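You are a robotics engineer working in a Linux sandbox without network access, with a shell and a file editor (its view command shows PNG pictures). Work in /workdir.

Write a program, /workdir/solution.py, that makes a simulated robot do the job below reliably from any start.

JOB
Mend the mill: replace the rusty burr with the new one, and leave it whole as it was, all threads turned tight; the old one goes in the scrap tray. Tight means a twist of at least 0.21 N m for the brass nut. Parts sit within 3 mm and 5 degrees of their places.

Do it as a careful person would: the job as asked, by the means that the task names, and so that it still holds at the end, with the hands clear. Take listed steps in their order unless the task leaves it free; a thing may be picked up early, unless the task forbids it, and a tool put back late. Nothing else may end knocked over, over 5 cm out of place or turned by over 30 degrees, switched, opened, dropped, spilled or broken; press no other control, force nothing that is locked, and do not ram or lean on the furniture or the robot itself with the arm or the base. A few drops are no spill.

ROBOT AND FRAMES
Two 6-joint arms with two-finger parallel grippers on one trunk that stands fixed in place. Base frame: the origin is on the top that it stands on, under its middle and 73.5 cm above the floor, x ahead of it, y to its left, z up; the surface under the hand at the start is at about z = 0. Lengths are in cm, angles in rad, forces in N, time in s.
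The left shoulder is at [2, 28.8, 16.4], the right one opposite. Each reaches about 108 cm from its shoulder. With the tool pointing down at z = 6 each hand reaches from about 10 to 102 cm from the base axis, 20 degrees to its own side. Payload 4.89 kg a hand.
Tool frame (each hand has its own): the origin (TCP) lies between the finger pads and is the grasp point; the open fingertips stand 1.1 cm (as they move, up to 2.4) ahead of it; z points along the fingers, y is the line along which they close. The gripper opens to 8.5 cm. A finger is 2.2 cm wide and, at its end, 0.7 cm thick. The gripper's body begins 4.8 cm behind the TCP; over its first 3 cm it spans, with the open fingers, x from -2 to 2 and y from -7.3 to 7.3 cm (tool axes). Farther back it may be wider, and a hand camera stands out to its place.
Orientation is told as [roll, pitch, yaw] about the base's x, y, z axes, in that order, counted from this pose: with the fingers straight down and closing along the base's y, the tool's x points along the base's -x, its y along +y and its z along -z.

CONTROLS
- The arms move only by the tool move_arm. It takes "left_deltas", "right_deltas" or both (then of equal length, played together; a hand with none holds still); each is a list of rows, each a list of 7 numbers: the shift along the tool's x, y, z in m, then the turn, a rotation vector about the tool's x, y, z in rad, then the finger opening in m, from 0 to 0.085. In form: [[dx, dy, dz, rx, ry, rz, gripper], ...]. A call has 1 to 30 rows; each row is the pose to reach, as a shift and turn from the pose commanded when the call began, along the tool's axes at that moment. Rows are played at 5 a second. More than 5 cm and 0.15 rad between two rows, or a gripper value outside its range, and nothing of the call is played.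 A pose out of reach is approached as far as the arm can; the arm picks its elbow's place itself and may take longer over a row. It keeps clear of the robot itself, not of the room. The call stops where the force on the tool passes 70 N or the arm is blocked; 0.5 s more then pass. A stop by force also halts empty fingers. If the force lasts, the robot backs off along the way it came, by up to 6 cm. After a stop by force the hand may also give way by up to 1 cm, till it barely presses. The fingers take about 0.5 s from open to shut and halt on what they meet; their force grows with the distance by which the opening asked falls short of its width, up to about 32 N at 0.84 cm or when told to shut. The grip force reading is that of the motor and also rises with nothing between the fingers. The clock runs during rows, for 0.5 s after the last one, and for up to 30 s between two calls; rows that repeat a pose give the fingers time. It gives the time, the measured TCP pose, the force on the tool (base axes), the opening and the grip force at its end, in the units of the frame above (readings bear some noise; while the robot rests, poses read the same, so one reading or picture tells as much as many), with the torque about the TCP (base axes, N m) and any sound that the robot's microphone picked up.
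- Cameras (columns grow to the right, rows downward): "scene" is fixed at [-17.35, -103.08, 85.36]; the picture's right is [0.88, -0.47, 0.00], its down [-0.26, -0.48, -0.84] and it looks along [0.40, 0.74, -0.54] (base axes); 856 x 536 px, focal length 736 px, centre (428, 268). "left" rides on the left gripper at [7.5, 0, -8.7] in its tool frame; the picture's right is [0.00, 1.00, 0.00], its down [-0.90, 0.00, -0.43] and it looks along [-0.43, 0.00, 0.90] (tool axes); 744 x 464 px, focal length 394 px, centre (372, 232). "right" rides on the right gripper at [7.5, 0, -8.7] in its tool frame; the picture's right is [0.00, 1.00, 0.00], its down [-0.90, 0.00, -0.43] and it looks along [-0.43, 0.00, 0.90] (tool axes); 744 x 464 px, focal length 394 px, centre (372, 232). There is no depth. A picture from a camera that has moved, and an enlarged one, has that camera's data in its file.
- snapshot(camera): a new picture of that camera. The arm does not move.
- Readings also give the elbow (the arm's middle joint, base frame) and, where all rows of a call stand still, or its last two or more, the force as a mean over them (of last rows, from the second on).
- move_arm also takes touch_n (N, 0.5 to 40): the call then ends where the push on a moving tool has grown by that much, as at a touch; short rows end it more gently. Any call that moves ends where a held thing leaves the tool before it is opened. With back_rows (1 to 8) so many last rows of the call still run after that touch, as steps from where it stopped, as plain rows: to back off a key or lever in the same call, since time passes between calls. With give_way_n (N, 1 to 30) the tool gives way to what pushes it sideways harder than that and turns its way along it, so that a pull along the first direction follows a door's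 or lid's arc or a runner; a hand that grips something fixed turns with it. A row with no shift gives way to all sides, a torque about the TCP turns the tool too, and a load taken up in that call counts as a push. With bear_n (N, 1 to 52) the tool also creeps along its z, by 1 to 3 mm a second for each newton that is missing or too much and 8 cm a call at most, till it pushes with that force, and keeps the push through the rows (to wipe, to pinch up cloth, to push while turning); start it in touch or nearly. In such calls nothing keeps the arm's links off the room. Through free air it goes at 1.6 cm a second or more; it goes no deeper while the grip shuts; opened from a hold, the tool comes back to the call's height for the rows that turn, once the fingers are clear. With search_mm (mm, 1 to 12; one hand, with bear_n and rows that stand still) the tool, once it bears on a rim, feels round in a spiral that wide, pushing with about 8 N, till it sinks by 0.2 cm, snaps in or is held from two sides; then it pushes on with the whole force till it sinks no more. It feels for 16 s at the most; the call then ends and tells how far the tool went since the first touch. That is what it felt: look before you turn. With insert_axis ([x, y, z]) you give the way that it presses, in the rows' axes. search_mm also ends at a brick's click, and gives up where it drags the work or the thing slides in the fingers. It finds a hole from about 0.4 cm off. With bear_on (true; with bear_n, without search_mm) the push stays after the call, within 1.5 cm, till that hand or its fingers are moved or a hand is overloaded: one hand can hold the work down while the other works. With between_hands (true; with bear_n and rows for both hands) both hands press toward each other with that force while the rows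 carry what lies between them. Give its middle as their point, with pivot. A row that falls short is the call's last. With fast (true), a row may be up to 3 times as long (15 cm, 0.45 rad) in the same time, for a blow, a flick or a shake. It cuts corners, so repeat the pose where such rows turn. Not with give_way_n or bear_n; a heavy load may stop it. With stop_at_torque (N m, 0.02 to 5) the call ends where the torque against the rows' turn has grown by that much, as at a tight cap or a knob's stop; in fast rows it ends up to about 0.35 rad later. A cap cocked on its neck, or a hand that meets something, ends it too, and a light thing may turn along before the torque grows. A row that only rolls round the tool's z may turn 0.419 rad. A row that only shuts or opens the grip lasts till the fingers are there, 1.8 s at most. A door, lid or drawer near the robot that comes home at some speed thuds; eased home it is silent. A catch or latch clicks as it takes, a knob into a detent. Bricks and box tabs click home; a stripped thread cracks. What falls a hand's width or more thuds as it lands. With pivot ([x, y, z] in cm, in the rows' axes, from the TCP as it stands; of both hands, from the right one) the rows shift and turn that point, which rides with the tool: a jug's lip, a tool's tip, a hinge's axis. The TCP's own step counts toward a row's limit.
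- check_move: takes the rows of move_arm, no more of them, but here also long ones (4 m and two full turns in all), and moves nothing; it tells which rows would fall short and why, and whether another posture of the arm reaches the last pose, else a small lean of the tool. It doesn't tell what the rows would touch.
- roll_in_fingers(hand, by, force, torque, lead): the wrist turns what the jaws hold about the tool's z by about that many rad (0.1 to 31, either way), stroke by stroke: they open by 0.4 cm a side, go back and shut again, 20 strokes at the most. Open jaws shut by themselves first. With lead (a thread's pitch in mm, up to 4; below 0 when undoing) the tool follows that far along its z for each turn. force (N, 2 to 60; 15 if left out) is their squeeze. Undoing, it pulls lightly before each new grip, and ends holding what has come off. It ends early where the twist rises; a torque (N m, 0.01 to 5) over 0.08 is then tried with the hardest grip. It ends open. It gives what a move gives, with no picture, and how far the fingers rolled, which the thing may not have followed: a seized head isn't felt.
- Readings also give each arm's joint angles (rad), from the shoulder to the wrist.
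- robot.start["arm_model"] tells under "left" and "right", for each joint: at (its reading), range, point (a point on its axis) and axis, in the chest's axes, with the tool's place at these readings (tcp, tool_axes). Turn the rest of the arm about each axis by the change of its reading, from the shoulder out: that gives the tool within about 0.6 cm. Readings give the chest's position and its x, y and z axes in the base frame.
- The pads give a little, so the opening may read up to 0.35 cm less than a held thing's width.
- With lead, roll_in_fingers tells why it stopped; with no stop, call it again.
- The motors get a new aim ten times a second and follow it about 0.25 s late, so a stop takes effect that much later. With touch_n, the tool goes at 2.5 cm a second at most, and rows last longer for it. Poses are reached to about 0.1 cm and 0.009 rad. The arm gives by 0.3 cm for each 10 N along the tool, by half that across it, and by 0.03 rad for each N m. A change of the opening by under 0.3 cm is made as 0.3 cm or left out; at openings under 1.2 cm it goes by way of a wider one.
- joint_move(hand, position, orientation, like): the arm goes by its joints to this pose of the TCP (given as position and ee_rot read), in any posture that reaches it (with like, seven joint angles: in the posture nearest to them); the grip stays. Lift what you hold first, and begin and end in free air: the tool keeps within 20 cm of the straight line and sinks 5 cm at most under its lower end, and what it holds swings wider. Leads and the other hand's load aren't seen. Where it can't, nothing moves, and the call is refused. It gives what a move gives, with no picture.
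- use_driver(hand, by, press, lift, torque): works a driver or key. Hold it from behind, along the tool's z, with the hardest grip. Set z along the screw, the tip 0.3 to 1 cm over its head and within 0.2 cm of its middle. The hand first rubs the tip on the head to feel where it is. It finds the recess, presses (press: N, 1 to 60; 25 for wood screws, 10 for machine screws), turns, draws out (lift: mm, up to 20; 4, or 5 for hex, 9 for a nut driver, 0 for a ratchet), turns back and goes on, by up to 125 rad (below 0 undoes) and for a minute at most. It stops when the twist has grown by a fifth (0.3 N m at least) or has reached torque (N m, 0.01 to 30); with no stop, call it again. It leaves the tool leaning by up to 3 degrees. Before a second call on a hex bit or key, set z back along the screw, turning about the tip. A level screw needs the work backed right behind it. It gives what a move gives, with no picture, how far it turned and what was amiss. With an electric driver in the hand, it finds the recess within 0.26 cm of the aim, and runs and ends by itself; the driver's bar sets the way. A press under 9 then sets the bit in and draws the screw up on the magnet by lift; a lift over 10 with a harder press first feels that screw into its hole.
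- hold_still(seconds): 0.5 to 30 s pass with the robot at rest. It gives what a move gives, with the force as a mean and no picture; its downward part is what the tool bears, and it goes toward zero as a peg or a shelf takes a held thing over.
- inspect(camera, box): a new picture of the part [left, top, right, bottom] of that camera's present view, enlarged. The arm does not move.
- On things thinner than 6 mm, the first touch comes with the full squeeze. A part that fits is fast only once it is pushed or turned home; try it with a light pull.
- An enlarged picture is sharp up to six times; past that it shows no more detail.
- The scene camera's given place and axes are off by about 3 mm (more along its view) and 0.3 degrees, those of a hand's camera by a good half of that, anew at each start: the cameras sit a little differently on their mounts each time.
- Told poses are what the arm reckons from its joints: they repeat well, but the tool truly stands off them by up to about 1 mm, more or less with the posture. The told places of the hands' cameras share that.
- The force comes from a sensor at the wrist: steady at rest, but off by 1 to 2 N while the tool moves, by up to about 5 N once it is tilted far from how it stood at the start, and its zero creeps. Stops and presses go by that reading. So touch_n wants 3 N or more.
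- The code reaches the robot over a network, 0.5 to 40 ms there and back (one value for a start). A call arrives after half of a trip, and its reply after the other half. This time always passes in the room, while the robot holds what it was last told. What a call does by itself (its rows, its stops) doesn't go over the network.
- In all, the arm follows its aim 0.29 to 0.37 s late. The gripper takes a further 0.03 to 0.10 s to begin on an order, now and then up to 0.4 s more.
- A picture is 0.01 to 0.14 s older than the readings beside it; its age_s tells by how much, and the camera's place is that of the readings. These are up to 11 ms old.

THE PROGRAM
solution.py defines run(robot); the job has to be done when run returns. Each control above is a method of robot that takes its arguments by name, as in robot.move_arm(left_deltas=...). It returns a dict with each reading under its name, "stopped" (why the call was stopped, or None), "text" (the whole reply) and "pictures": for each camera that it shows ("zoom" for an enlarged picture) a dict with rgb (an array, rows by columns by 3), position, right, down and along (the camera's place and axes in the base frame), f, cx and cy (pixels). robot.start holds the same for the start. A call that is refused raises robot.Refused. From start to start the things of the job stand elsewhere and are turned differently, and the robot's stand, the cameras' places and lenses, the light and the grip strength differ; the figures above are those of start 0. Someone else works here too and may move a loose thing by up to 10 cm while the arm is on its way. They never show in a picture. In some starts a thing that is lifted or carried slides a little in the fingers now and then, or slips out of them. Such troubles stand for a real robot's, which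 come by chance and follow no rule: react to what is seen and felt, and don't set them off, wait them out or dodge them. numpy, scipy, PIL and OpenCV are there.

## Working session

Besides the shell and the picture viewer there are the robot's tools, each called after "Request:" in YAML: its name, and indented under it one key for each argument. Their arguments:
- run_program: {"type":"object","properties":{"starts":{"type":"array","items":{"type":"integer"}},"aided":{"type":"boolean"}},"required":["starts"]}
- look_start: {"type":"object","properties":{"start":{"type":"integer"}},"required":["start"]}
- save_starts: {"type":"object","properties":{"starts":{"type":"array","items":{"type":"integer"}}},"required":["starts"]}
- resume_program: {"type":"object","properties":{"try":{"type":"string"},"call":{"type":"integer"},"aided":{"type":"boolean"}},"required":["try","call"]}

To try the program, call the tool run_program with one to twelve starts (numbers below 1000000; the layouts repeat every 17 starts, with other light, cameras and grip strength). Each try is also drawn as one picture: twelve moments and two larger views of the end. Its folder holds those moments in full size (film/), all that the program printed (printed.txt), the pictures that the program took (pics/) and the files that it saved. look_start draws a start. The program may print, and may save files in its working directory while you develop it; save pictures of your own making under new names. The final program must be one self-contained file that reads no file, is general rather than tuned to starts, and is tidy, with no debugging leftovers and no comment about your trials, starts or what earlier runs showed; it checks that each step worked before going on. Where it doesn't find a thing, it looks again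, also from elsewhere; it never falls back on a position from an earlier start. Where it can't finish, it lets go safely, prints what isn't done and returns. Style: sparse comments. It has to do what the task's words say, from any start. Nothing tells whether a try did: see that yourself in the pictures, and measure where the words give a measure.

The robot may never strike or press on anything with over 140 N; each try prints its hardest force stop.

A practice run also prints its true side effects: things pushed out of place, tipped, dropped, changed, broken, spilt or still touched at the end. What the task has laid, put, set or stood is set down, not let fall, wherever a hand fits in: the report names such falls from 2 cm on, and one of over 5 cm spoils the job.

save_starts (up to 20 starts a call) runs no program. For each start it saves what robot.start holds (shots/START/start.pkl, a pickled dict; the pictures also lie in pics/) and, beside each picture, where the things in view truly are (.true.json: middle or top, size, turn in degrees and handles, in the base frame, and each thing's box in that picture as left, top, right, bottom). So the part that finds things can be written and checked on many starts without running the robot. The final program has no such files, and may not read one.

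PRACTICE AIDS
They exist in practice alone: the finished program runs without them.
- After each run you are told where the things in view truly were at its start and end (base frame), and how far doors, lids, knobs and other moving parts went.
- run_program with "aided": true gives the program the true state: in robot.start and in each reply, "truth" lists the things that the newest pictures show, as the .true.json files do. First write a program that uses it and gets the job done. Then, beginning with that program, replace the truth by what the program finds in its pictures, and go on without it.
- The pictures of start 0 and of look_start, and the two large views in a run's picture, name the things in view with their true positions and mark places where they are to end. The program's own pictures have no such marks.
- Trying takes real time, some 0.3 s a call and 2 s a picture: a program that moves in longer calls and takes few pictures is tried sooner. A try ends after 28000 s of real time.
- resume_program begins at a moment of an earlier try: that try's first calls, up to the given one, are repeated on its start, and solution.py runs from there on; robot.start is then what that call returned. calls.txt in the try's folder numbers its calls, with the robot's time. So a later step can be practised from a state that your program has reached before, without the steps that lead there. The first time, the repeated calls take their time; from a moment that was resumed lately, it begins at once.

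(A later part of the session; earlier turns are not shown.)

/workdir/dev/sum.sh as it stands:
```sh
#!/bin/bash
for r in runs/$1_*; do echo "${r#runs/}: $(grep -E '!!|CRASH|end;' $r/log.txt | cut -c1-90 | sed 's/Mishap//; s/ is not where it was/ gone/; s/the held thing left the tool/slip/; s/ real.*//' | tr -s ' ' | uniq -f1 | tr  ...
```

Request:
run_program:
  starts: [128,129,130,131,132,133,134,135,136,137,138,139]
  aided: true

```text
start 128: the program ran to its end; ended at 684 s after 433 calls; force stops 0; side effects: none; picture: runs/042_start128/film.png
truly, at the start (base frame, cm): mill base middle [27.2, 0.5, 10.3], turned -93.0 degrees; new burr middle [34.7, -22.8, 4.9], turned -56.0 degrees; mill hopper middle [27.3, 0.5, 12.2], turned -93.0 degrees; mill crank middle [27.0, -4.3, 18.9], turned -93.0 degrees; spacer middle [27.3, 0.5, 18.8], turned -93.0 degrees; brass nut middle [27.3, 0.5, 20.1], turned -93.0 degrees; rusty burr middle [27.3, 0.5, 13.4], turned -93.0 degrees; mill scrap top [50.7, -1.3, 0.4], turned -151.0 degrees; leaflet middle [71.8, 0.5, 13.3], turned -91.0 degrees; scrap tray middle [50.7, -1.3, 1.4], turned -151.0 degrees
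truly, at the end (base frame, cm): mill base middle [27.2, 0.5, 10.3], turned -93.0 degrees; new burr middle [27.3, 0.5, 13.4], turned -2.0 degrees; mill hopper middle [27.3, 0.5, 12.2], turned -93.0 degrees; mill crank middle [27.1, -4.3, 18.9], turned -93.0 degrees; spacer middle [27.3, 0.5, 18.8], turned -96.0 degrees; brass nut middle [27.3, 0.5, 20.1], turned -135.0 degrees; rusty burr middle [50.8, -1.3, 5.3], turned -106.0 degrees; mill scrap top [50.7, -1.3, 0.4], turned -151.0 degrees

start 129: the program ran to its end; ended at 767 s after 504 calls; force stops 0; side effects: none; picture: runs/042_start129/film.png
truly, at the start (base frame, cm): mill base middle [20.5, 11.2, 10.3], turned -149.0 degrees; new burr middle [44.8, 2.0, 4.9], turned 57.0 degrees; mill hopper middle [20.5, 11.2, 12.2], turned -149.0 degrees; mill crank middle [16.4, 8.7, 18.9], turned -149.0 degrees; spacer middle [20.5, 11.2, 18.8], turned -149.0 degrees; brass nut middle [20.5, 11.2, 20.1], turned -149.0 degrees; rusty burr middle [20.5, 11.2, 13.4], turned -149.0 degrees; mill scrap top [37.8, -20.1, 0.4], turned -156.0 degrees; leaflet middle [62.7, 20.0, 13.3], turned -90.0 degrees; scrap tray middle [37.8, -20.1, 1.4], turned -156.0 degrees
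truly, at the end (base frame, cm): mill base middle [20.5, 11.2, 10.3], turned -149.0 degrees; new burr middle [20.6, 11.2, 13.4], turned 31.0 degrees; mill hopper middle [20.6, 11.1, 12.2], turned -149.0 degrees; mill crank middle [16.4, 8.7, 18.9], turned -150.0 degrees; spacer middle [20.6, 11.1, 18.8], turned -151.0 degrees; brass nut middle [20.5, 11.2, 20.1], turned 167.0 degrees; rusty burr middle [37.8, -20.1, 5.3], turned 160.0 degrees; mill scrap top [37.8, -20.1, 0.4], turned -156.0 degrees

start 130: the program ran to its end; ended at 769 s after 518 calls; force stops 0; side effects: none; picture: runs/042_start130/film.png
truly, at the start (base frame, cm): mill base middle [41.9, 12.0, 10.3], turned -133.0 degrees; new burr middle [37.9, -25.9, 4.9], turned 30.0 degrees; mill hopper middle [41.9, 12.0, 12.2], turned -133.0 degrees; mill crank middle [38.6, 8.5, 18.9], turned -134.0 degrees; spacer middle [41.9, 12.0, 18.8], turned -133.0 degrees; brass nut middle [41.9, 12.0, 20.1], turned -133.0 degrees; rusty burr middle [41.9, 12.0, 13.4], turned -133.0 degrees; mill scrap top [44.3, -9.3, 0.4], turned -61.0 degrees; leaflet middle [66.9, 10.8, 13.3], turned -86.0 degrees; scrap tray middle [44.3, -9.3, 1.4], turned -61.0 degrees
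truly, at the end (base frame, cm): mill base middle [41.9, 12.0, 10.3], turned -133.0 degrees; new burr middle [41.9, 12.0, 13.4], turned 46.0 degrees; mill hopper middle [41.9, 12.0, 12.2], turned -134.0 degrees; mill crank middle [38.6, 8.5, 18.9], turned -134.0 degrees; spacer middle [42.0, 12.0, 18.8], turned -143.0 degrees; brass nut middle [41.9, 12.0, 20.1], turned -132.0 degrees; rusty burr middle [44.3, -9.1, 5.3], turned 164.0 degrees; mill scrap top [44.3, -9.3, 0.4], turned -61.0 degrees; scrap tray middle [44.3, -9.3, 1.4], turned -61.0 degrees; leaflet middle [66.9, 10.8, 13.3], turned -86.0 degrees

start 131: the program ran to its end; ended at 797 s after 469 calls; force stops 1, the hardest at 70 N; side effects: none; picture: runs/042_start131/film.png
truly, at the start (base frame, cm): mill base middle [38.3, -1.7, 10.3], turned -85.0 degrees; new burr middle [39.0, 21.0, 4.9], turned -50.0 degrees; mill hopper middle [38.4, -1.7, 12.2], turned -85.0 degrees; mill crank middle [38.8, -6.4, 18.9], turned -85.0 degrees; spacer middle [38.4, -1.7, 18.8], turned -85.0 degrees; brass nut middle [38.4, -1.7, 20.1], turned -85.0 degrees; rusty burr middle [38.4, -1.7, 13.4], turned -85.0 degrees; mill scrap top [49.8, -23.3, 0.4], turned -52.0 degrees; leaflet middle [63.8, 12.7, 13.3], turned -94.0 degrees; scrap tray middle [49.8, -23.3, 1.4], turned -52.0 degrees
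truly, at the end (base frame, cm): mill base middle [38.3, -1.7, 10.3], turned -85.0 degrees; new burr middle [38.3, -1.6, 13.4], turned -84.0 degrees; mill hopper middle [38.3, -1.7, 12.2], turned -85.0 degrees; mill crank middle [38.8, -6.4, 18.9], turned -85.0 degrees; spacer middle [38.4, -1.6, 18.8], turned -139.0 degrees; brass nut middle [38.4, -1.7, 20.1], turned -169.0 degrees; rusty burr middle [49.8, -23.3, 5.3], turned -97.0 degrees; mill scrap top [49.8, -23.3, 0.4], turned -52.0 degrees; scrap tray middle [49.8, -23.3, 1.4], turned -52.0 degrees

start 132: the program ran to its end; ended at 782 s after 487 calls; force stops 0; side effects: none; picture: runs/042_start132/film.png
truly, at the start (base frame, cm): mill base middle [36.7, 14.4, 10.3], turned -25.0 degrees; new burr middle [20.6, -4.8, 4.9], turned -133.0 degrees; mill hopper middle [36.7, 14.5, 12.2], turned -25.0 degrees; mill crank middle [41.0, 12.4, 18.9], turned -25.0 degrees; spacer middle [36.7, 14.5, 18.8], turned -25.0 degrees; brass nut middle [36.7, 14.5, 20.1], turned -25.0 degrees; rusty burr middle [36.7, 14.5, 13.4], turned -25.0 degrees; mill scrap top [34.8, -7.2, 0.4], turned 180.0 degrees; leaflet middle [66.1, 3.4, 13.3], turned -84.0 degrees; scrap tray middle [34.8, -7.2, 1.4], turned 180.0 degrees
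truly, at the end (base frame, cm): mill base middle [36.7, 14.4, 10.3], turned -25.0 degrees; new burr middle [36.7, 14.5, 13.4], turned -115.0 degrees; mill hopper middle [36.7, 14.5, 12.2], turned -25.0 degrees; mill crank middle [41.0, 12.5, 18.9], turned -25.0 degrees; spacer middle [36.7, 14.5, 18.8], turned -71.0 degrees; brass nut middle [36.7, 14.5, 20.1], turned -21.0 degrees; rusty burr middle [34.7, -7.2, 5.3], turned -45.0 degrees; scrap tray middle [34.7, -7.2, 1.4], turned 179.0 degrees; leaflet middle [66.4, 3.4, 13.3], turned -84.0 degrees

start 133: the program ran to its end; ended at 755 s after 491 calls; force stops 0; side effects: none; picture: runs/042_start133/film.png
truly, at the start (base frame, cm): mill base middle [41.0, 21.6, 10.3], turned -151.0 degrees; new burr middle [40.3, -5.7, 4.9], turned 13.0 degrees; mill hopper middle [41.1, 21.6, 12.2], turned -151.0 degrees; mill crank middle [36.9, 19.2, 18.9], turned -151.0 degrees; spacer middle [41.1, 21.6, 18.8], turned -151.0 degrees; brass nut middle [41.1, 21.6, 20.1], turned -151.0 degrees; rusty burr middle [41.1, 21.6, 13.4], turned -151.0 degrees; mill scrap top [43.6, -19.2, 0.4], turned -71.0 degrees; scrap tray middle [43.6, -19.2, 1.4], turned -71.0 degrees; leaflet middle [69.4, 5.1, 13.3], turned -93.0 degrees
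truly, at the end (base frame, cm): mill base middle [41.0, 21.6, 10.3], turned -151.0 degrees; new burr middle [41.0, 21.6, 13.4], turned -61.0 degrees; mill hopper middle [41.0, 21.6, 12.2], turned -151.0 degrees; mill crank middle [36.8, 19.3, 18.9], turned -152.0 degrees; spacer middle [41.1, 21.6, 18.8], turned 162.0 degrees; brass nut middle [41.0, 21.6, 20.1], turned 144.0 degrees; rusty burr middle [43.6, -19.1, 5.3], turned -116.0 degrees; mill scrap top [43.6, -19.2, 0.4], turned -71.0 degrees

start 134: the program ran to its end; ended at 818 s after 475 calls; force stops 0; side effects: none; picture: runs/042_start134/film.png
truly, at the start (base frame, cm): mill base middle [35.9, 12.6, 10.3], turned -138.0 degrees; new burr middle [15.7, -5.3, 4.9], turned -15.0 degrees; mill hopper middle [35.9, 12.6, 12.2], turned -138.0 degrees; mill crank middle [32.4, 9.4, 18.9], turned -139.0 degrees; spacer middle [35.9, 12.6, 18.8], turned -138.0 degrees; brass nut middle [35.9, 12.6, 20.1], turned -138.0 degrees; rusty burr middle [35.9, 12.6, 13.4], turned -138.0 degrees; mill scrap top [30.9, -19.6, 0.4], turned -114.0 degrees; leaflet middle [62.9, 6.0, 13.3], turned -83.0 degrees; scrap tray middle [30.9, -19.6, 1.4], turned -114.0 degrees
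truly, at the end (base frame, cm): mill base middle [35.9, 12.6, 10.3], turned -138.0 degrees; new burr middle [36.0, 12.6, 13.4], turned -47.0 degrees; mill hopper middle [36.0, 12.6, 12.2], turned -139.0 degrees; mill crank middle [32.5, 9.4, 18.9], turned -138.0 degrees; spacer middle [36.0, 12.6, 18.8], turned -144.0 degrees; brass nut middle [36.0, 12.6, 20.1], turned 69.0 degrees; rusty burr middle [30.1, -19.7, 2.5], turned 145.0 degrees; mill scrap top [30.9, -19.7, 0.4], turned -114.0 degrees; leaflet middle [62.9, 6.0, 13.3], turned -83.0 degrees

start 135: the program ran to its end; ended at 459 s after 278 calls; force stops 0; side effects: none; picture: runs/042_start135/film.png
truly, at the start (base frame, cm): mill base middle [33.2, 8.7, 10.3], turned -112.0 degrees; new burr middle [38.2, -11.6, 4.9], turned -48.0 degrees; mill hopper middle [33.2, 8.7, 12.2], turned -112.0 degrees; mill crank middle [31.4, 4.2, 18.9], turned -112.0 degrees; spacer middle [33.2, 8.7, 18.8], turned -112.0 degrees; brass nut middle [33.2, 8.7, 20.1], turned -112.0 degrees; rusty burr middle [33.2, 8.7, 13.4], turned -112.0 degrees; mill scrap top [18.1, -12.7, 0.4], turned 67.0 degrees
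truly, at the end (base frame, cm): mill base middle [33.2, 8.8, 10.3], turned -112.0 degrees; new burr middle [38.2, -11.6, 4.9], turned -48.0 degrees; mill hopper middle [44.1, -26.0, 3.7], turned -111.0 degrees; mill crank middle [48.2, -10.0, 2.1], turned -112.0 degrees; spacer middle [46.2, -2.0, 0.5], turned -65.0 degrees; brass nut middle [46.1, 20.0, 0.9], turned -157.0 degrees; rusty burr middle [31.6, -20.2, 2.1], turned 167.0 degrees; mill scrap top [18.0, -12.9, 0.4], turned 66.0 degrees; scrap tray middle [18.0, -12.9, 1.4], turned 66.0 degrees
Not done (the scrap tray cannot be found): the new burr is not fitted; the hopper is not fitted; the crank is not fitted; the spacer is not fitted; the brass nut is not fitted; the rusty burr is not in the tray; the nut is not tightened on the new burr

start 136: the program ran to its end; ended at 682 s after 448 calls; force stops 0; side effects: none; picture: runs/042_start136/film.png
truly, at the start (base frame, cm): mill base middle [26.7, 7.1, 10.3], turned -138.0 degrees; new burr middle [41.5, -14.7, 4.9], turned 68.0 degrees; mill hopper middle [26.7, 7.1, 12.2], turned -138.0 degrees; mill crank middle [23.1, 3.9, 18.9], turned -138.0 degrees; spacer middle [26.7, 7.1, 18.8], turned -138.0 degrees; brass nut middle [26.7, 7.1, 20.1], turned -138.0 degrees; rusty burr middle [26.7, 7.1, 13.4], turned -138.0 degrees; mill scrap top [35.6, -28.1, 0.4], turned -105.0 degrees; leaflet middle [61.5, 6.7, 13.3], turned -94.0 degrees; scrap tray middle [35.6, -28.1, 1.4], turned -105.0 degrees
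truly, at the end (base frame, cm): mill base middle [26.7, 7.1, 10.3], turned -138.0 degrees; new burr middle [26.7, 7.0, 13.4], turned 132.0 degrees; mill hopper middle [26.7, 7.0, 12.2], turned -138.0 degrees; mill crank middle [23.1, 3.9, 18.9], turned -139.0 degrees; spacer middle [26.8, 7.0, 18.8], turned -88.0 degrees; brass nut middle [26.7, 7.1, 20.1], turned -157.0 degrees; rusty burr middle [35.6, -28.0, 5.3], turned -150.0 degrees; mill scrap top [35.6, -28.1, 0.4], turned -105.0 degrees

start 137: the program ran to its end; ended at 811 s after 522 calls; force stops 0; side effects: none; picture: runs/042_start137/film.png
truly, at the start (base frame, cm): mill base middle [40.4, 5.9, 10.3], turned -95.0 degrees; new burr middle [21.9, -7.7, 4.9], turned 157.0 degrees; mill hopper middle [40.4, 5.9, 12.2], turned -95.0 degrees; mill crank middle [39.9, 1.2, 18.9], turned -95.0 degrees; spacer middle [40.4, 5.9, 18.8], turned -95.0 degrees; brass nut middle [40.4, 5.9, 20.1], turned -95.0 degrees; rusty burr middle [40.4, 5.9, 13.4], turned -95.0 degrees; mill scrap top [39.3, -26.7, 0.4], turned -121.0 degrees; leaflet middle [66.2, -0.7, 13.3], turned -85.0 degrees; scrap tray middle [39.3, -26.7, 1.4], turned -121.0 degrees
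truly, at the end (base frame, cm): mill base middle [40.4, 5.9, 10.3], turned -95.0 degrees; new burr middle [40.4, 5.9, 13.4], turned 173.0 degrees; mill hopper middle [40.4, 5.9, 12.2], turned -95.0 degrees; mill crank middle [39.9, 1.2, 18.9], turned -97.0 degrees; spacer middle [40.4, 6.0, 18.8], turned -58.0 degrees; brass nut middle [40.4, 5.9, 20.1], turned -73.0 degrees; rusty burr middle [39.3, -26.7, 5.3], turned -76.0 degrees; mill scrap top [39.3, -26.7, 0.4], turned -121.0 degrees; leaflet middle [66.2, -0.7, 13.3], turned -85.0 degrees; scrap tray middle [39.3, -26.7, 1.4], turned -121.0 degrees

start 138: the program ran to its end; ended at 806 s after 516 calls; force stops 0; side effects: none; picture: runs/042_start138/film.png
truly, at the start (base frame, cm): mill base middle [26.5, 6.7, 10.3], turned -91.0 degrees; new burr middle [44.4, -12.2, 4.9], turned 110.0 degrees; mill hopper middle [26.5, 6.7, 12.2], turned -91.0 degrees; mill crank middle [26.4, 1.9, 18.9], turned -91.0 degrees; spacer middle [26.5, 6.7, 18.8], turned -91.0 degrees; brass nut middle [26.5, 6.7, 20.1], turned -91.0 degrees; rusty burr middle [26.5, 6.7, 13.4], turned -91.0 degrees; mill scrap top [46.6, -33.0, 0.4], turned -105.0 degrees; scrap tray middle [46.6, -33.0, 1.4], turned -105.0 degrees; leaflet middle [68.5, 2.4, 13.3], turned -92.0 degrees
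truly, at the end (base frame, cm): mill base middle [26.5, 6.7, 10.3], turned -91.0 degrees; new burr middle [26.6, 6.7, 13.4], turned 88.0 degrees; mill hopper middle [26.5, 6.7, 12.2], turned -91.0 degrees; mill crank middle [26.4, 2.0, 18.9], turned -93.0 degrees; spacer middle [26.6, 6.7, 18.8], turned -100.0 degrees; brass nut middle [26.5, 6.7, 20.1], turned -155.0 degrees; rusty burr middle [46.6, -33.0, 5.3], turned -151.0 degrees; mill scrap top [46.6, -33.0, 0.4], turned -105.0 degrees

start 139: the program ran to its end; ended at 704 s after 431 calls; force stops 0; side effects: none; picture: runs/042_start139/film.png
truly, at the start (base frame, cm): mill base middle [38.5, 16.4, 10.3], turned -66.0 degrees; new burr middle [23.2, -0.8, 4.9], turned -173.0 degrees; mill hopper middle [38.5, 16.4, 12.2], turned -66.0 degrees; mill crank middle [40.5, 12.0, 18.9], turned -66.0 degrees; spacer middle [38.5, 16.4, 18.8], turned -66.0 degrees; brass nut middle [38.5, 16.4, 20.1], turned -66.0 degrees; rusty burr middle [38.5, 16.4, 13.4], turned -66.0 degrees; mill scrap top [42.6, -13.1, 0.4], turned -89.0 degrees; leaflet middle [65.8, 8.1, 13.3], turned -92.0 degrees; scrap tray middle [42.6, -13.1, 1.4], turned -89.0 degrees
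truly, at the end (base frame, cm): mill base middle [38.5, 16.4, 10.3], turned -66.0 degrees; new burr middle [38.5, 16.4, 13.4], turned -156.0 degrees; mill hopper middle [38.5, 16.4, 12.2], turned -66.0 degrees; mill crank middle [40.5, 12.0, 18.9], turned -67.0 degrees; spacer middle [38.5, 16.4, 18.8], turned -107.0 degrees; brass nut middle [38.5, 16.4, 20.1], turned 52.0 degrees; rusty burr middle [42.6, -13.1, 5.3], turned -44.0 degrees; mill scrap top [42.6, -13.1, 0.4], turned -89.0 degrees; leaflet middle [65.8, 8.1, 13.3], turned -92.0 degrees; scrap tray middle [42.6, -13.1, 1.4], turned -89.0 degrees
```

```bash
cd /workdir; dev/sum.sh 042 | cut -c1-260; awk '$1>=160' runs/042_start135/log.txt | grep -v -E "align|TOUCH|recover|== take" | cut -c1-165 | head -40; echo; grep -B9 -A4 "70 N\|force on the tool passed\|met something" runs/042_start131/log.txt | grep -v align| cut -c1-190 | head -30
```

```text
042_start128:  79 !! travel slip| 433 end; tight True t=684|  twist 0.307  n=14
042_start129:  504 end; tight True t=767|  twist 0.388  n=26
042_start130:  146 !! lift slip| 181 !! travel slip| 518 end; tight True t=769|  twist 0.275  n=20
042_start131:  142 !! travel slip| 222 !! set_down the hopper gone| 255 !! travel slip| 469 end; tight True t=797|  twist 0.365  n=6
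042_start132:  121 !! travel slip| 487 end; tight True t=782|  twist 0.343  n=15
042_start133:  177 !! travel slip| 491 end; tight True t=755|  twist 0.280  n=18
042_start134:  156 !! travel slip| 229 !! set_down the rusty burr gone| 475 end; tight True t=818|  twist 0.398  n=7
042_start135:  156 !! travel slip| 189 !! check_resting the scrap tray gone| 268 !! find Unfinished the scrap tray cannot be found| 275 !! set_down the rusty burr gone| 278 end; tight False t=459|  n=0
042_start136:  448 end; tight True t=682|  twist 0.323  n=17
042_start137:  190 !! approach the hopper gone| 240 !! mount the hopper does not go home| 522 end; tight True t=811|  twist 0.363  n=19
042_start138:  156 !! travel slip| 249 !! pinch the crank gone| 516 end; tight True t=806|  twist 0.277  n=19
042_start139:  87 !! travel slip| 431 end; tight True t=704|  twist 0.385  n=6
 160  == find rusty burr t=275 
 178  guess [24.7 0.3 3.0] t100 -> ok cpu 27
 178  rusty burr q0.73 [24.67 0.29 3.06] y-33.1 t88.2  TRUE [24.8, 0.3] y168.0 t88 z-0.8 #23
 178  == scrap rusty burr t=298 try 2
 179  spare grip [1.95 0.52 4.46] w 2.98 tilt in part 89 world 1 rest 0.1 t100 z-0.0
 181  rusty burr q0.75 [24.67 0.29 3.06] y-126.1 t88.2  TRUE [24.8, 0.3] y168.0 t88 z-0.8 #24
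 184  grip w 3.05 F [-0.4, 0.0, 0.0]
 186  rusty burr q0.66 [24.46 0.28 6.13] y-125.9 t89.1 grasp [-4.46 0.03 -1.91] rpy[91.5 -75.5 88.5] TRUE [24.6, 0.3] y168.0 t88 z2.2 #25
 189  scrap tray q0.69 [17.94 -12.81 -0.00] y66.2 t0.0  TRUE [18.0, -12.9] y66.0 t0 z0.0 #26
 189  !! check_resting Mishap the scrap tray is not where it was
 192  == find scrap tray t=326 
 210  guess [33.9 4.5 1.4] t0 -> no cpu 34
 210  scrap tray q0.06 [34.57 3.65 0.00] y131.7 t0.0  TRUE [18.0, -12.9] y66.0 t0 z0.0 #27
 219  guess [29.4 6.6 1.4] t0 -> no cpu 35
 219  scrap tray q0.07 [28.80 6.26 0.00] y110.6 t0.0  TRUE [18.0, -12.9] y66.0 t0 z0.0 #28
 235  guess [17.7 -13.0 1.4] t0 -> no cpu 36
 235  scrap tray q0.00 [18.34 -12.90 0.00] y64.3 t0.0  TRUE [18.0, -12.9] y66.0 t0 z0.0 #29
 244  guess [32.2 12.5 1.4] t0 -> no cpu 37
 244  scrap tray q0.11 [31.38 12.89 0.00] y101.0 t0.0  TRUE [18.0, -12.9] y66.0 t0 z0.0 #30
 253  guess [33.9 4.2 1.4] t0 -> no cpu 38
 253  scrap tray q0.09 [34.51 3.37 0.00] y132.9 t0.0  TRUE [18.0, -12.9] y66.0 t0 z0.0 #31
 268  guess [17.9 -12.5 1.4] t0 -> no cpu 39
 268  scrap tray q0.04 [18.56 -13.38 0.00] y130.3 t0.0  TRUE [18.0, -12.9] y66.0 t0 z0.0 #32
 268  !! find Unfinished the scrap tray cannot be found
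 268  == withdraw t=434 
 268  == lay_aside rusty burr t=434 
 271  rusty burr q0.59 [32.15 -20.16 3.63] y-82.5 t123.4 grasp [-4.22 0.04 -0.53] rpy[150.4 -61.9 32.7] TRUE [32.2, -20.1] y114.0 t123 z-1.7 #33
 275  !! set_down Mishap the rusty burr is not where it was
 278  end; tight False t=459 real 720 s, cpu 40 s

 126  stop: stopped in row 7 (right hand): TOUCH; the   [25.35, 14.11, 2.79] F [-0.5, 0.0, 0.5] w 1.6
 129  crank q0.93 [21.22 13.62 0.00] y5.2 t0.0  TRUE [26.0, 14.1] y5.0 t0 z0.0 #14
 129  == take hopper t=227 
 132  mill q0.91 [38.30 -1.78 -0.00] y94.7 t0.0  TRUE [38.3, -1.7] y-85.0 t0 z0.0 #15
 133  hopper q0.93 [38.30 -1.78 8.50] y96.3 t0.0  TRUE [38.4, -1.7] y-85.0 t0 z8.5 #16
 137  grip w 0.56 F [-1.8, -0.4, 0.3]
 139  hopper q0.87 [38.24 -1.82 23.66] y95.2 t0.8 grasp [-0.02 -5.26 -8.38] rpy[0.6 0.2 -1.3] TRUE [38.3, -1.7] y-85.0 t1 z23.6 #17
 139  == lay_aside hopper t=247 
 141  stop: stopped in row 23 (right hand): the force on the tool passed its limit at 70 N (the readin ['heard: thud'] [23.84, -5.35, 12.92] F [-1.8, -1.3, 1.4] w 1.93
 141  INJECTED drop of hopper at [23.3 -5.8 16.4]
 142  grip w 0.0 F [-1.3, -1.2, 5.4]
 142  !! travel Mishap the held thing left the tool
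 142  == recover  t=255 
```

```bash
cd /workdir && ls && wc -l src/*.py && cat src/a_vision.py
```

```text
__pycache__
dev
pics
runs
shots
solution.py
src
src_v020
src_v025
src_v028
src_v034
src_v036
src_v040
src_v041
start0
  524 src/a_vision.py
  198 src/b_hand.py
  240 src/c_room.py
  823 src/d_job.py
 1785 total
"""Replace the mill's burr. Lengths are in cm, angles in rad, poses in the base frame.

The right hand does all the work. Every part is located by fitting its edge model to
pictures of the hand camera, both where it rests and while it is held.
"""
import heapq
import itertools
from contextlib import suppress
from functools import cached_property, lru_cache

import cv2
import numpy as np
from scipy.ndimage import distance_transform_edt
from scipy.spatial.transform import Rotation

PI = np.pi
UP = np.array([0.0, 0.0, 1.0])


# ---------------------------------------------------------------- geometry

def wrap(angle, period=2 * PI):
    return (angle + period / 2) % period - period / 2


def unit(v):
    return v / np.maximum(np.linalg.norm(v, axis=-1, keepdims=True), 1e-9)


def turn(rotvec):
    return cv2.Rodrigues(np.asarray(rotvec, float))[0]


def heading(yaw):
    return np.stack([np.cos(yaw), np.sin(yaw), np.zeros_like(yaw)], -1)


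def steps(half, step):
    count = int(np.ceil(half / step - 1e-6))
    return np.arange(-count, count + 1) * step


def grid(*axes):
    return np.stack(np.meshgrid(*axes, indexing="ij"), -1).reshape(-1, len(axes)).astype(float)


class Pose:
    def __init__(self, p=(0, 0, 0), R=np.eye(3)):
        self.p, self.R = np.array(p, float), np.array(R, float)

    def __matmul__(self, other):
        return Pose(self(other.p), self.R @ other.R)

    def __call__(self, points):
        return np.asarray(points) @ self.R.T + self.p

    @property
    def inverse(self):
        return Pose(-self.R.T @ self.p, self.R.T)

    @property
    def yaw(self):
        return np.arctan2(self.R[1, 0] - self.R[0, 1], self.R[0, 0] + self.R[1, 1])

    @property
    def tilt(self):
        return np.arccos(np.clip(self.R[2, 2], -1, 1))

    def shifted(self, shift):
        return Pose(self.p + shift, self.R)

    def raised(self, height):
        return self.shifted(height * UP)

    def at_height(self, z):
        return self.raised(z - self.p[2])

    def backed(self, distance):
        return self.shifted(distance * self.R[:, 2])

    def spun(self, angle):
        return self @ upright(yaw=angle)

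    def turned(self, rotvec, pivot):
        rotation = turn(rotvec)
        return Pose(pivot + rotation @ (self.p - pivot), rotation @ self.R)


def upright(p=(0, 0, 0), yaw=0.0, pitch=0.0):
    return Pose(p, turn(yaw * UP) @ turn([0, pitch, 0]))


def standing(direction):
    """The least turn that makes this direction point up."""
    return turn(unit(np.cross(direction, UP) + [0, 1e-6, 0]) * np.arccos(np.clip(direction[2], -1, 1)))


def directions(tilt, count):
    return np.sin(tilt) * heading(np.arange(count) * 2 * PI / count) + np.cos(tilt) * UP


def apart(a, b):
    return np.linalg.norm((a - b)[..., :2], axis=-1)


def resembles(pose, poses, distance):
    return any(apart(pose.p, other.p) < distance and np.abs(pose.R - other.R).max() < 0.25 for other in poses)


# ---------------------------------------------------------------- part models
# An edge point holds its place, its tangent and the normals of the two faces beside it;
# it shows where just one of these faces the camera. Creases are made to show always.

TOP, CREASE, BOTTOM = 1, 0, -1


def edge(points, tangents, kind):
    tangents = unit(tangents)
    cap = np.tile(UP * (kind or 1), (len(points), 1))
    return np.hstack([points, tangents, cap, np.cross(tangents, UP) if kind else -cap])


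def ring(radius, z, count, kind=CREASE, x=0.0):
    out = heading(np.arange(count) * 2 * PI / count)
    return edge(radius * out + [x, 0, z], np.cross(UP, out), kind)


def line(start, end, count, kind=CREASE):
    span = np.subtract(end, start)
    return edge(start + np.linspace(0.12, 0.88, count)[:, None] * span, np.tile(span, (count, 1)), kind)


def square(half, z, count, kind=CREASE):
    corners = [(half, half, z), (-half, half, z), (-half, -half, z), (half, -half, z)]
    return np.vstack([line(corners[i - 1], corners[i], count, kind) for i in range(4)])


def flutes(radius, depth, number, z):
    a = np.arange(number * 6) * 2 * PI / (number * 6)
    r, out = (radius + depth * np.cos(number * a))[:, None], heading(a)
    return edge(r * out + z * UP, r * np.cross(UP, out) - (depth * number * np.sin(number * a))[:, None] * out, CREASE)


def wall(r0, r1, z0, z1, count, x=0.0):
    """The outline of a cone or cylinder, from whichever side it is seen."""
    a, t = grid(np.arange(60) * PI / 30, np.linspace(0.1, 0.9, count)).T
    along = (r1 - r0) * heading(a) + (z1 - z0) * UP
    faces = [(z1 - z0) * heading(a + side * PI / 60) + (r0 - r1) * UP for side in (-1, 1)]
    return np.hstack([r0 * heading(a) + [x, 0, z0] + t[:, None] * along, unit(along), *faces])


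class Solid:
    """A box or, with radii (outer and inner, at foot and top), the ring that fills that box."""

    def __init__(self, low, high, radii=None):
        self.low, self.high, self.radii = np.minimum(low, high), np.maximum(low, high), radii

    def holds(self, points, skin):
        if self.radii is None:
            return np.ones(points.shape[:-1], bool)
        t = (points[..., 2] - self.low[2]) / (self.high[2] - self.low[2])
        r = np.linalg.norm(points[..., :2] - (self.low + self.high)[:2] / 2, axis=-1)
        out0, out1, in0, in1 = self.radii
        return (r < out0 + t * (out1 - out0) - skin) & (r > in0 + t * (in1 - in0) + (skin if in0 else -1))

    def count(self, points):
        return self.holds(points[((points > self.low) & (points < self.high)).all(1)], 0).sum()

    def hides(self, points, eye, skin=0.05):
        ray = eye - points + 1e-9
        a, b = (self.low + skin - points) / ray, (self.high - skin - points) / ray
        enter, leave = np.maximum(np.minimum(a, b).max(1), 0), np.minimum(np.maximum(a, b).min(1), 1)
        hit = enter < leave
        if self.radii is not None and hit.any():
            t = np.linspace(enter[hit], leave[hit], 12, axis=1)[..., None]
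            hit[hit] = self.holds(points[hit, None] + t * ray[hit, None], skin).any(1)
        return hit

    def samples(self, step=0.7):
        points = grid(*[np.linspace(a, b, int((b - a) / step) + 2) for a, b in zip(self.low, self.high)])
        return points[self.holds(points, -0.3 * step)]


def block(half, z0, z1):
    return Solid((-half, -half, z0), (half, half, z1))


def lathe(r0, r1, z0, z1, bore=(0, 0), x=0.0):
    r = max(r0, r1)
    return Solid((x - r, -r, z0), (x + r, r, z1), (r0, r1, *bore))


class Shape:
    """Round edges do not depend on the part's yaw; keyed ones repeat with its period.

    The patch is where its colour is read. Rests are the directions in it that can point up
    while it lies on the table: upright, on its side, upside down.
    """

    def __init__(self, round_edges, keyed_edges, period, solids, patch, rests=()):
        self.edges = np.vstack(round_edges + keyed_edges)
        self.keyed = np.arange(len(self.edges)) >= sum(map(len, round_edges))
        self.round = bool(round_edges)
        self.period, self.solids, self.patch = period, solids, np.vstack(patch)[:, :3]
        self.rests = [np.reshape(rest, (-1, 3)) for rest in (UP, *rests)]
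        self.bulk = np.vstack([solid.samples(0.7) for solid in solids])
        self.radius = np.linalg.norm(self.bulk[:, :2], axis=1).max()
        self.middle = (self.bulk.min(0) + self.bulk.max(0)) / 2
        self.extent = np.linalg.norm(self.bulk - self.middle, axis=1).max()

    @cached_property
    def fine(self):
        return np.vstack([solid.samples(0.28) for solid in self.solids])


PLATE_Z, SHOULDER_Z, STUD_Z = 8.5, 18.4, 20.7
EAR_X = (-4.7, 4.7)

BASE = Shape(
    [],
    [ring(0.3, STUD_Z, 16), ring(0.59, SHOULDER_Z, 20, TOP), square(6.56, 8.46, 14, TOP), square(6.58, 7.8, 14, BOTTOM)]
    + [ring(0.18, 9.95, 8, x=x) for x in EAR_X],
    PI / 2,
    [block(8.15, 0, 1.4), block(6, 1.4, 7.8), block(6.56, 7.8, 8.46), Solid((-2, -8.3, 1.4), (2, 8.3, 2.9)),
     lathe(0.6, 0.6, PLATE_Z, SHOULDER_Z), lathe(0.4, 0.4, SHOULDER_Z, STUD_Z - 0.15)]
    + [lathe(0.2, 0.2, PLATE_Z, 9.85, x=x) for x in EAR_X],
    [square(6.0, PLATE_Z, 8)])
BURR = Shape(
    [ring(0.68, 9.8, 28), ring(1.5, 8.45, 36), ring(1.5, 3.0, 36), ring(2.95, 0.03, 40), ring(0.68, 0, 16),
     wall(1.5, 1.5, 3.0, 8.45, 10), wall(2.95, 1.6, 0, 3.0, 5)],
    [square(0.97, 9.78, 8)],
    PI / 2,
    [lathe(2.9, 1.5, 0, 3.0), lathe(1.5, 1.5, 3.0, 8.45), block(0.97, 8.45, 9.78)],
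    [ring(1.52, z, 12) for z in (4, 5.5, 7)] + [ring(0.85, 9.82, 12)],
    [directions(1.74, 24)])
HOPPER = Shape(
    [ring(5.6, 7.4, 56), ring(5.18, 7.4, 56), ring(5.18, 5.85, 48), ring(5.6, 5.8, 48, BOTTOM), ring(2.1, 3.0, 28),
     ring(3.78, 0, 36, BOTTOM), ring(3.3, 0, 36), wall(3.78, 3.6, 0, 2.9, 5), wall(2.5, 5.6, 3.0, 5.85, 6)],
    [e for x in EAR_X for e in (ring(1.02, 0.84, 24, TOP, x), ring(1.02, 0, 24, BOTTOM, x), ring(0.45, 0.84, 14, x=x))],
    PI,
    [lathe(5.6, 5.6, 5.8, 7.4, (5.18, 5.18)), lathe(2.5, 5.6, 3.0, 5.85, (2.1, 5.18)),
     lathe(3.78, 3.6, 0, 2.9, (3.3, 2.3))] + [lathe(1.02, 1.02, 0, 0.84, (0.42, 0.42), x) for x in EAR_X],
    [ring(5.39, 7.42, 32), ring(5.0, 5.2, 16)],
    [np.vstack([directions(1.27, 24), directions(PI / 2, 2)]), -UP])
EARS = Shape([], [HOPPER.edges[HOPPER.keyed]], PI, HOPPER.solids, [HOPPER.patch])
CRANK = Shape(
    [],
    [square(1.68, 1.37, 8, TOP), square(1.68, 0.03, 8, BOTTOM), square(1.09, 1.39, 6), square(1.09, 0, 6),
     wall(1.38, 1.38, 2.5, 3.8, 3, 9.8), ring(1.35, 3.95, 24, TOP, 9.8)]
    + [line(*[(x, side * 0.78, z) for x in (5.2 + 3.4 * side, 5.2 - 3.4 * side)], 16, kind)
       for side in (-1, 1) for z, kind in ((0.8, TOP), (0.1, BOTTOM))],
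    2 * PI,
    [Solid((-1.68, side * 1.09, 0), (1.68, side * 1.68, 1.38)) for side in (-1, 1)]
    + [Solid((side * 1.09, -1.68, 0), (side * 1.68, 1.68, 1.38)) for side in (-1, 1)]
    + [Solid((1.6, -0.78, 0.1), (10.6, 0.78, 0.8))]
    + [lathe(0.6, 1.38, 0.8, 2.4, x=9.8), lathe(1.38, 1.35, 2.4, 4.0, x=9.8)],
    [line((2, 0, z), (8, 0, z), 12) for z in (0.08, 0.82)] + [square(1.4, z, 3) for z in (-0.02, 1.4)],
    [[(0.03, side, 0) for side in (-1, 1)], (0.24, 0, -0.97)])
SPACER = Shape(
    [ring(1.405, 0.9, 56), ring(0.51, 0.9, 24), ring(1.405, 0, 36, BOTTOM), ring(0.51, 0, 24),
     wall(1.405, 1.405, 0, 0.9, 3)],
    [], 0,
    [lathe(1.4, 1.4, 0, 0.9, (0.45, 0.45))],
    [ring(0.95, z, 16) for z in (-0.02, 0.92)],
    [directions(PI / 2, 24)])
NUT = Shape(
    [ring(1.5, 1.7, 32), ring(0.49, 1.7, 20), ring(1.5, 0.5, 32), ring(0.49, 0, 20), ring(0.79, 0, 12),
     ring(0.79, 0.5, 12), wall(1.53, 1.53, 0.5, 1.7, 4)],
    [flutes(1.495, 0.065, 16, z) for z in (0.5, 1.7)],
    PI / 8,
    [lathe(1.47, 1.47, 0.5, 1.7, (0.45, 0.45)), lathe(0.79, 0.79, 0, 0.5, (0.45, 0.45))],
    [ring(1.1, z, 16) for z in (0.48, 1.72)] + [ring(1.5, 1.1, 12)],
    [directions(PI / 2, 24), -UP])
TRAY = Shape(
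    [], [square(6.0, 2.8, 10, TOP), square(5.8, 0, 10, BOTTOM), square(5.74, 2.8, 10, BOTTOM)], PI / 2,
    [Solid((-6, side * 5.7, 0), (6, side * 6, 2.8)) for side in (-1, 1)]
    + [Solid((side * 5.7, -6, 0), (side * 6, 6, 2.8)) for side in (-1, 1)] + [block(5.8, 0, 0.4)],
    [square(4.2, 0.42, 5)])

# Hue in degrees and saturation, each from and to, with the table taken for grey.
GREEN, COPPER, BRASS = (90, 215, 0.09, 1), (8, 38, 0.3, 1), (33, 62, 0.36, 1)
RED, RUST, STEEL, ANY = (-25, 15, 0.35, 1), (-25, 35, 0.25, 1), (-60, 300, 0, 0.27), (-60, 300, 0, 1)


class Body:
    """Its pose is None while it is not known; last_seen is then the pose that it had."""

    def __init__(self, name, shape, colour, pose=None):
        self.name, self.shape, self.colour, self.pose = name, shape, colour, pose
        self.last_seen = None

    @property
    def place(self):
        return (self.pose or self.last_seen).p

    @property
    def middle(self):
        return self.pose(self.shape.middle)

    @property
    def top(self):
        return self.pose(self.shape.bulk)[:, 2].max()

    def lose(self):
        self.pose, self.last_seen = None, self.pose or self.last_seen


# ---------------------------------------------------------------- seeing
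# The hand frame is the tool frame turned over, so that its z is up while the fingers point down.

TOOL_AXES = np.diag([-1.0, 1.0, -1.0])
CAMERA_PITCH = 0.4449
CAMERA = Pose((-7.51, 0, 8.73), turn([0, -CAMERA_PITCH, 0]) @ [[0, 1, 0], [1, 0, 0], [0, 0, -1]])
FOCAL, WIDTH, HEIGHT = 394.3, 744, 464


def finger_reach(opening):
    return np.sqrt(5.715 ** 2 - (opening / 2 - 0.6) ** 2) - 3.33


def finger_solids(opening):
    tip, y = -finger_reach(opening), opening / 2
    boxes = [((-1.2, y, tip - 0.1), (1.2, y + 0.9, tip + 3.9)), ((-1.0, y + 0.7, tip + 0.3), (1.0, y + 2.3, tip + 4)),
             ((-1.7, y, tip + 3.5), (1.7, y + 3.3, 4.2)), ((-1.7, y, 4.2), (1.7, 7.5, 7))]
    return [Solid(np.multiply(a, (1, side, 1)), np.multiply(b, (1, side, 1))) for a, b in boxes for side in (-1, 1)]


def doubled(normals):
    return np.c_[normals[:, 0] ** 2 - normals[:, 1] ** 2, 2 * normals[:, 0] * normals[:, 1]]


def balanced(weights, normals, balance):
    """The sum of the edge points' weights, less what they have in excess along one direction."""
    return weights.sum(-1) - balance * np.linalg.norm(weights @ doubled(normals), axis=-1)


def is_grey(colour, evenness):
    return colour.min() > max(50, evenness * colour.max())


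class View:
    """A picture with the hand's pose. The mount's error is an array shared by all views."""

    def __init__(self, picture, hand, opening, mount_error, tint=1.0):
        self.rgb = np.float32(picture["rgb"] / tint)
        self.f, self.centre = picture["f"], np.array([picture["cx"], picture["cy"]]) - 0.5
        self.hand, self.mount_error = hand, mount_error
        self.in_front = [(finger_solids(opening), hand)]
        self.slopes = self.gradients(self.rgb)
        self.noise = max(0.6, float(np.median(np.linalg.norm(self.slopes[0][::4, ::4], axis=2))))
        self.fields = {}

    @staticmethod
    def gradients(image):
        smooth = cv2.GaussianBlur(image, (0, 0), 0.8)
        return [cv2.Sobel(smooth, cv2.CV_32F, dx, 1 - dx, scale=1 / 8) for dx in (1, 0)]

    def camera(self, extra=0.0):
        error = self.mount_error + extra
        return self.hand @ Pose(CAMERA.p + error[:3], turn(error[3:]) @ CAMERA.R)

    def project(self, points, extra=0.0):
        seen = self.camera(extra).inverse(points)
        return self.centre + self.f * seen[..., :2] / np.maximum(seen[..., 2:], 0.1)

    def scale(self, point):
        return self.f / max(self.camera().inverse(point)[2], 1.0)

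    def shows(self, points, occluders):
        eye, pixels = self.camera().p, self.project(points)
        clear = ((pixels > 3) & (pixels < np.array(self.rgb.shape[1::-1]) - 4)).all(1)
        for solids, pose in [*self.in_front, *occluders]:
            local, local_eye = pose.inverse(points), pose.inverse(eye)
            for solid in solids:
                if clear.any():
                    clear[clear] = ~solid.hides(local[clear], local_eye)
        return clear

    def outline(self, shape, pose, others, rough=False):
        """The shape's visible edge points, in its own frame, and their normals in the picture."""
        edges = shape.edges[~shape.keyed] if rough else shape.edges
        sight = pose.inverse(self.camera().p) - edges[:, :3]
        edges = edges[(sight * edges[:, 6:9]).sum(1) * (sight * edges[:, 9:]).sum(1) <= 0]
        edges = edges[self.shows(pose(edges[:, :3]), [(shape.solids, pose), *others])]
        along = unit(self.project(pose(edges[:, :3] + 0.01 * edges[:, 3:6])) - self.project(pose(edges[:, :3])))
        return edges[:, :3], along[:, ::-1] * (-1, 1)

    @staticmethod
    def sample(image, pixels):
        pixels = pixels.astype(np.float32)
        return cv2.remap(image, pixels[..., 0], pixels[..., 1], cv2.INTER_LINEAR)

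    def edge_offsets(self, pixels, normals, reach):
        """How far along each normal the likeliest edge lies; nan where there is none."""
        offsets = steps(reach + 1, 1.0)
        across = pixels[:, None] + normals[:, None] * offsets[:, None]
        sideways = normals[:, None, ::-1] * (-1, 1)
        slope = sum(self.sample(self.slopes[axis], across + shift * sideways) * normals[:, axis, None, None]
                    for axis in (0, 1) for shift in (-1.5, 0, 1.5))
        strength = np.linalg.norm(slope, axis=2) / 3
        before, here, after = strength[:, :-2], strength[:, 1:-1], strength[:, 2:]
        peaks = (here >= before) & (here > after) & (here > 2.5 * self.noise)
        merit = peaks * np.sqrt(here) * np.exp(-1.2 * (offsets[1:-1] / reach) ** 2)
        best = np.arange(len(pixels)), merit.argmax(1)
        fraction = 0.5 * (before - after)[best] / np.minimum((before + after - 2 * here)[best], -1e-6)
        return np.where(merit[best] > 0, offsets[1:-1][best[1]] + fraction, np.nan)

    def edge_match(self, pixels, normals, tolerance):
        """Near 1 where an edge with that normal lies within so many pixels, near 0 in clutter."""
        level = max(0, round(2 * np.log2(tolerance / 2)))
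        shrink = 2 ** (-level / 2)
        if level not in self.fields:
            gx, gy = self.gradients(cv2.resize(self.rgb, None, fx=shrink, fy=shrink, interpolation=cv2.INTER_AREA))
            xx, yy, xy = (gx * gx).sum(2), (gy * gy).sum(2), (gx * gy).sum(2)
            field = np.dstack([xx - yy, 2 * xy]) / (xx + yy + 25)[..., None]
            self.fields[level] = cv2.GaussianBlur(field, (0, 0), 0.8)
        return (self.sample(self.fields[level], (pixels + 0.5) * shrink - 0.5) * doubled(normals)).sum(2)

    def plain_patches(self):
        """The wide patches without edges, as masks, the widest first."""
        steepness = np.linalg.norm(np.dstack(self.slopes), axis=2)
        smooth = cv2.erode(np.uint8(steepness < max(5.0, 4 * self.noise)), np.ones((3, 3)))
        _, labels = cv2.connectedComponents(smooth, connectivity=4)
        sizes = np.bincount(labels.ravel())[1:]
        return [labels == i + 1 for i in np.argsort(-sizes) if sizes[i] > 0.03 * labels.size]

    def table_tint(self):
        colours = [np.median(self.rgb[patch], axis=0) for patch in self.plain_patches()]
        return next((colour / colour.mean() for colour in colours if is_grey(colour, 0.55)), np.ones(3))

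    @cached_property
    def bare(self):
        patches = [patch for patch in self.plain_patches() if is_grey(self.rgb[patch].mean(0), 0.75)]
        return np.float32(sum(patches, np.zeros(self.rgb.shape[:2])))

    def shows_bare_top(self, points, occluders=()):
        return self.shows(points, occluders) & (self.sample(self.bare, self.project(points)[None])[0] > 0.5)


def occluders(bodies):
    return [(body.shape.solids, body.pose) for body in bodies]


def search(views, shape, poses, shifts, step, others=(), rough=False, balance=0.6, summed=False):
    """For each pose, the best of its shifts; as (mean or summed match of the edges, pose), the best first."""
    found, others = [], occluders(others)
    for pose in poses:
        total, count = np.zeros(len(shifts)), 20
        for view in views:
            points, normals = view.outline(shape, pose, others, rough)
            if len(points):
                pixels = view.project(pose(points) + shifts[:, None])
                matches = view.edge_match(pixels, normals, step * view.scale(pose(shape.middle)))
                total += balanced(matches, normals, balance)
                count += balanced(np.ones(len(points)), normals, balance)
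        found.append((total.max() / (1 if summed else count), pose.shifted(shifts[total.argmax()])))
    return sorted(found, key=lambda item: -item[0])


def colour_share(views, body, pose, others=()):
    """The share of the body's visible surface that has its colour."""
    points, hiding = pose(body.shape.patch), [(body.shape.solids, pose), *occluders(others)]
    colours = [view.sample(view.rgb, view.project(points)[None])[0][view.shows(points, hiding)] for view in views]
    colours = np.vstack(colours)
    if len(colours) < 4:
        return 1.0
    hue, saturation, _ = cv2.cvtColor(colours[None] / 255, cv2.COLOR_RGB2HSV)[0].T
    hue, (low, high, dull, vivid) = (hue + 60) % 360 - 60, body.colour
    return np.mean((hue >= low) & (hue <= high) & (saturation >= dull) & (saturation <= vivid))


# How far a fit may stray from its first guess: shifts along, and turns about, the base axes.
RESTING = (0.5, 0.5, 0.004, 0.0002, 0.0002, 0.1)
SEATED = (0.3, 0.3, 0.1, 0.02, 0.02, 0.1)
FIXED = (0.02, 0.02, 0.02, 0.002, 0.002, 0.005)
FREE = (0.5, 0.5, 0.5, 0.1, 0.1, 0.1)


def fit(views, items, others=(), reaches=(0.15, 0.08, 0.05, 0.04), calibrate=False):
    """Fits (shape, pose, spread) items to the pictures' edges, and the camera's mount if asked.

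    Returns (share of the edge points that were matched, pose) for each item.
    """
    spread = np.concatenate([item[2] for item in items] + [[0.2] * 3 + [0.003] * 3] * calibrate)
    x, others = np.zeros(len(spread)), occluders(others)

    def placed(x, i):
        shape, pose, _ = items[i]
        return pose.turned(x[6 * i + 3:6 * i + 6], pose(shape.middle)).shifted(x[6 * i:6 * i + 3])

    def misses(x, match):
        view, i, points, targets, normals, noise = match
        return ((view.project(placed(x, i)(points), x[-6:] * calibrate) - targets) * normals).sum(1) / noise

    for reach in reaches:
        matches, visible = [], np.full(len(items), 10.0)
        for view, i in itertools.product(views, range(len(items))):
            shape, pose = items[i][0], placed(x, i)
            hiding = others + [(items[j][0].solids, placed(x, j)) for j in range(len(items)) if j != i]
            points, normals = view.outline(shape, pose, hiding)
            if len(points):
                scale, pixels = view.scale(pose(shape.middle)), view.project(pose(points), x[-6:] * calibrate)
                offsets = view.edge_offsets(pixels, normals, max(2.5, reach * scale))
                ok = ~np.isnan(offsets)
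                targets = (pixels + normals * offsets[:, None])[ok]
                matches.append((view, i, points[ok], targets, normals[ok], np.hypot(0.6, 0.015 * scale)))
                visible[i] += len(points)
        for _ in range(4):
            normal, right = np.diag(spread ** -2.0), -x / spread ** 2
            for match in matches:
                miss, slopes = misses(x, match), np.zeros((len(match[2]), len(x)))
                for k in [*range(6 * match[1], 6 * match[1] + 6), *range(6 * len(items), len(x))]:
                    slopes[:, k] = (misses(x + 1e-4 * np.eye(len(x))[k], match) - miss) / 1e-4
                weighted = slopes.T * 0.3 / (1 + (miss * 0.04 / reach) ** 2)
                normal, right = normal + weighted @ slopes, right - weighted @ miss
            x = x + np.linalg.solve(normal, right)
    matched = np.zeros(len(items))
    for match in matches:
        matched[match[1]] += np.sum(np.abs(misses(x, match)) < 2)
    if calibrate:
        views[0].mount_error += x[-6:]
    return [(matched[i] / visible[i], placed(x, i)) for i in range(len(items))]
```

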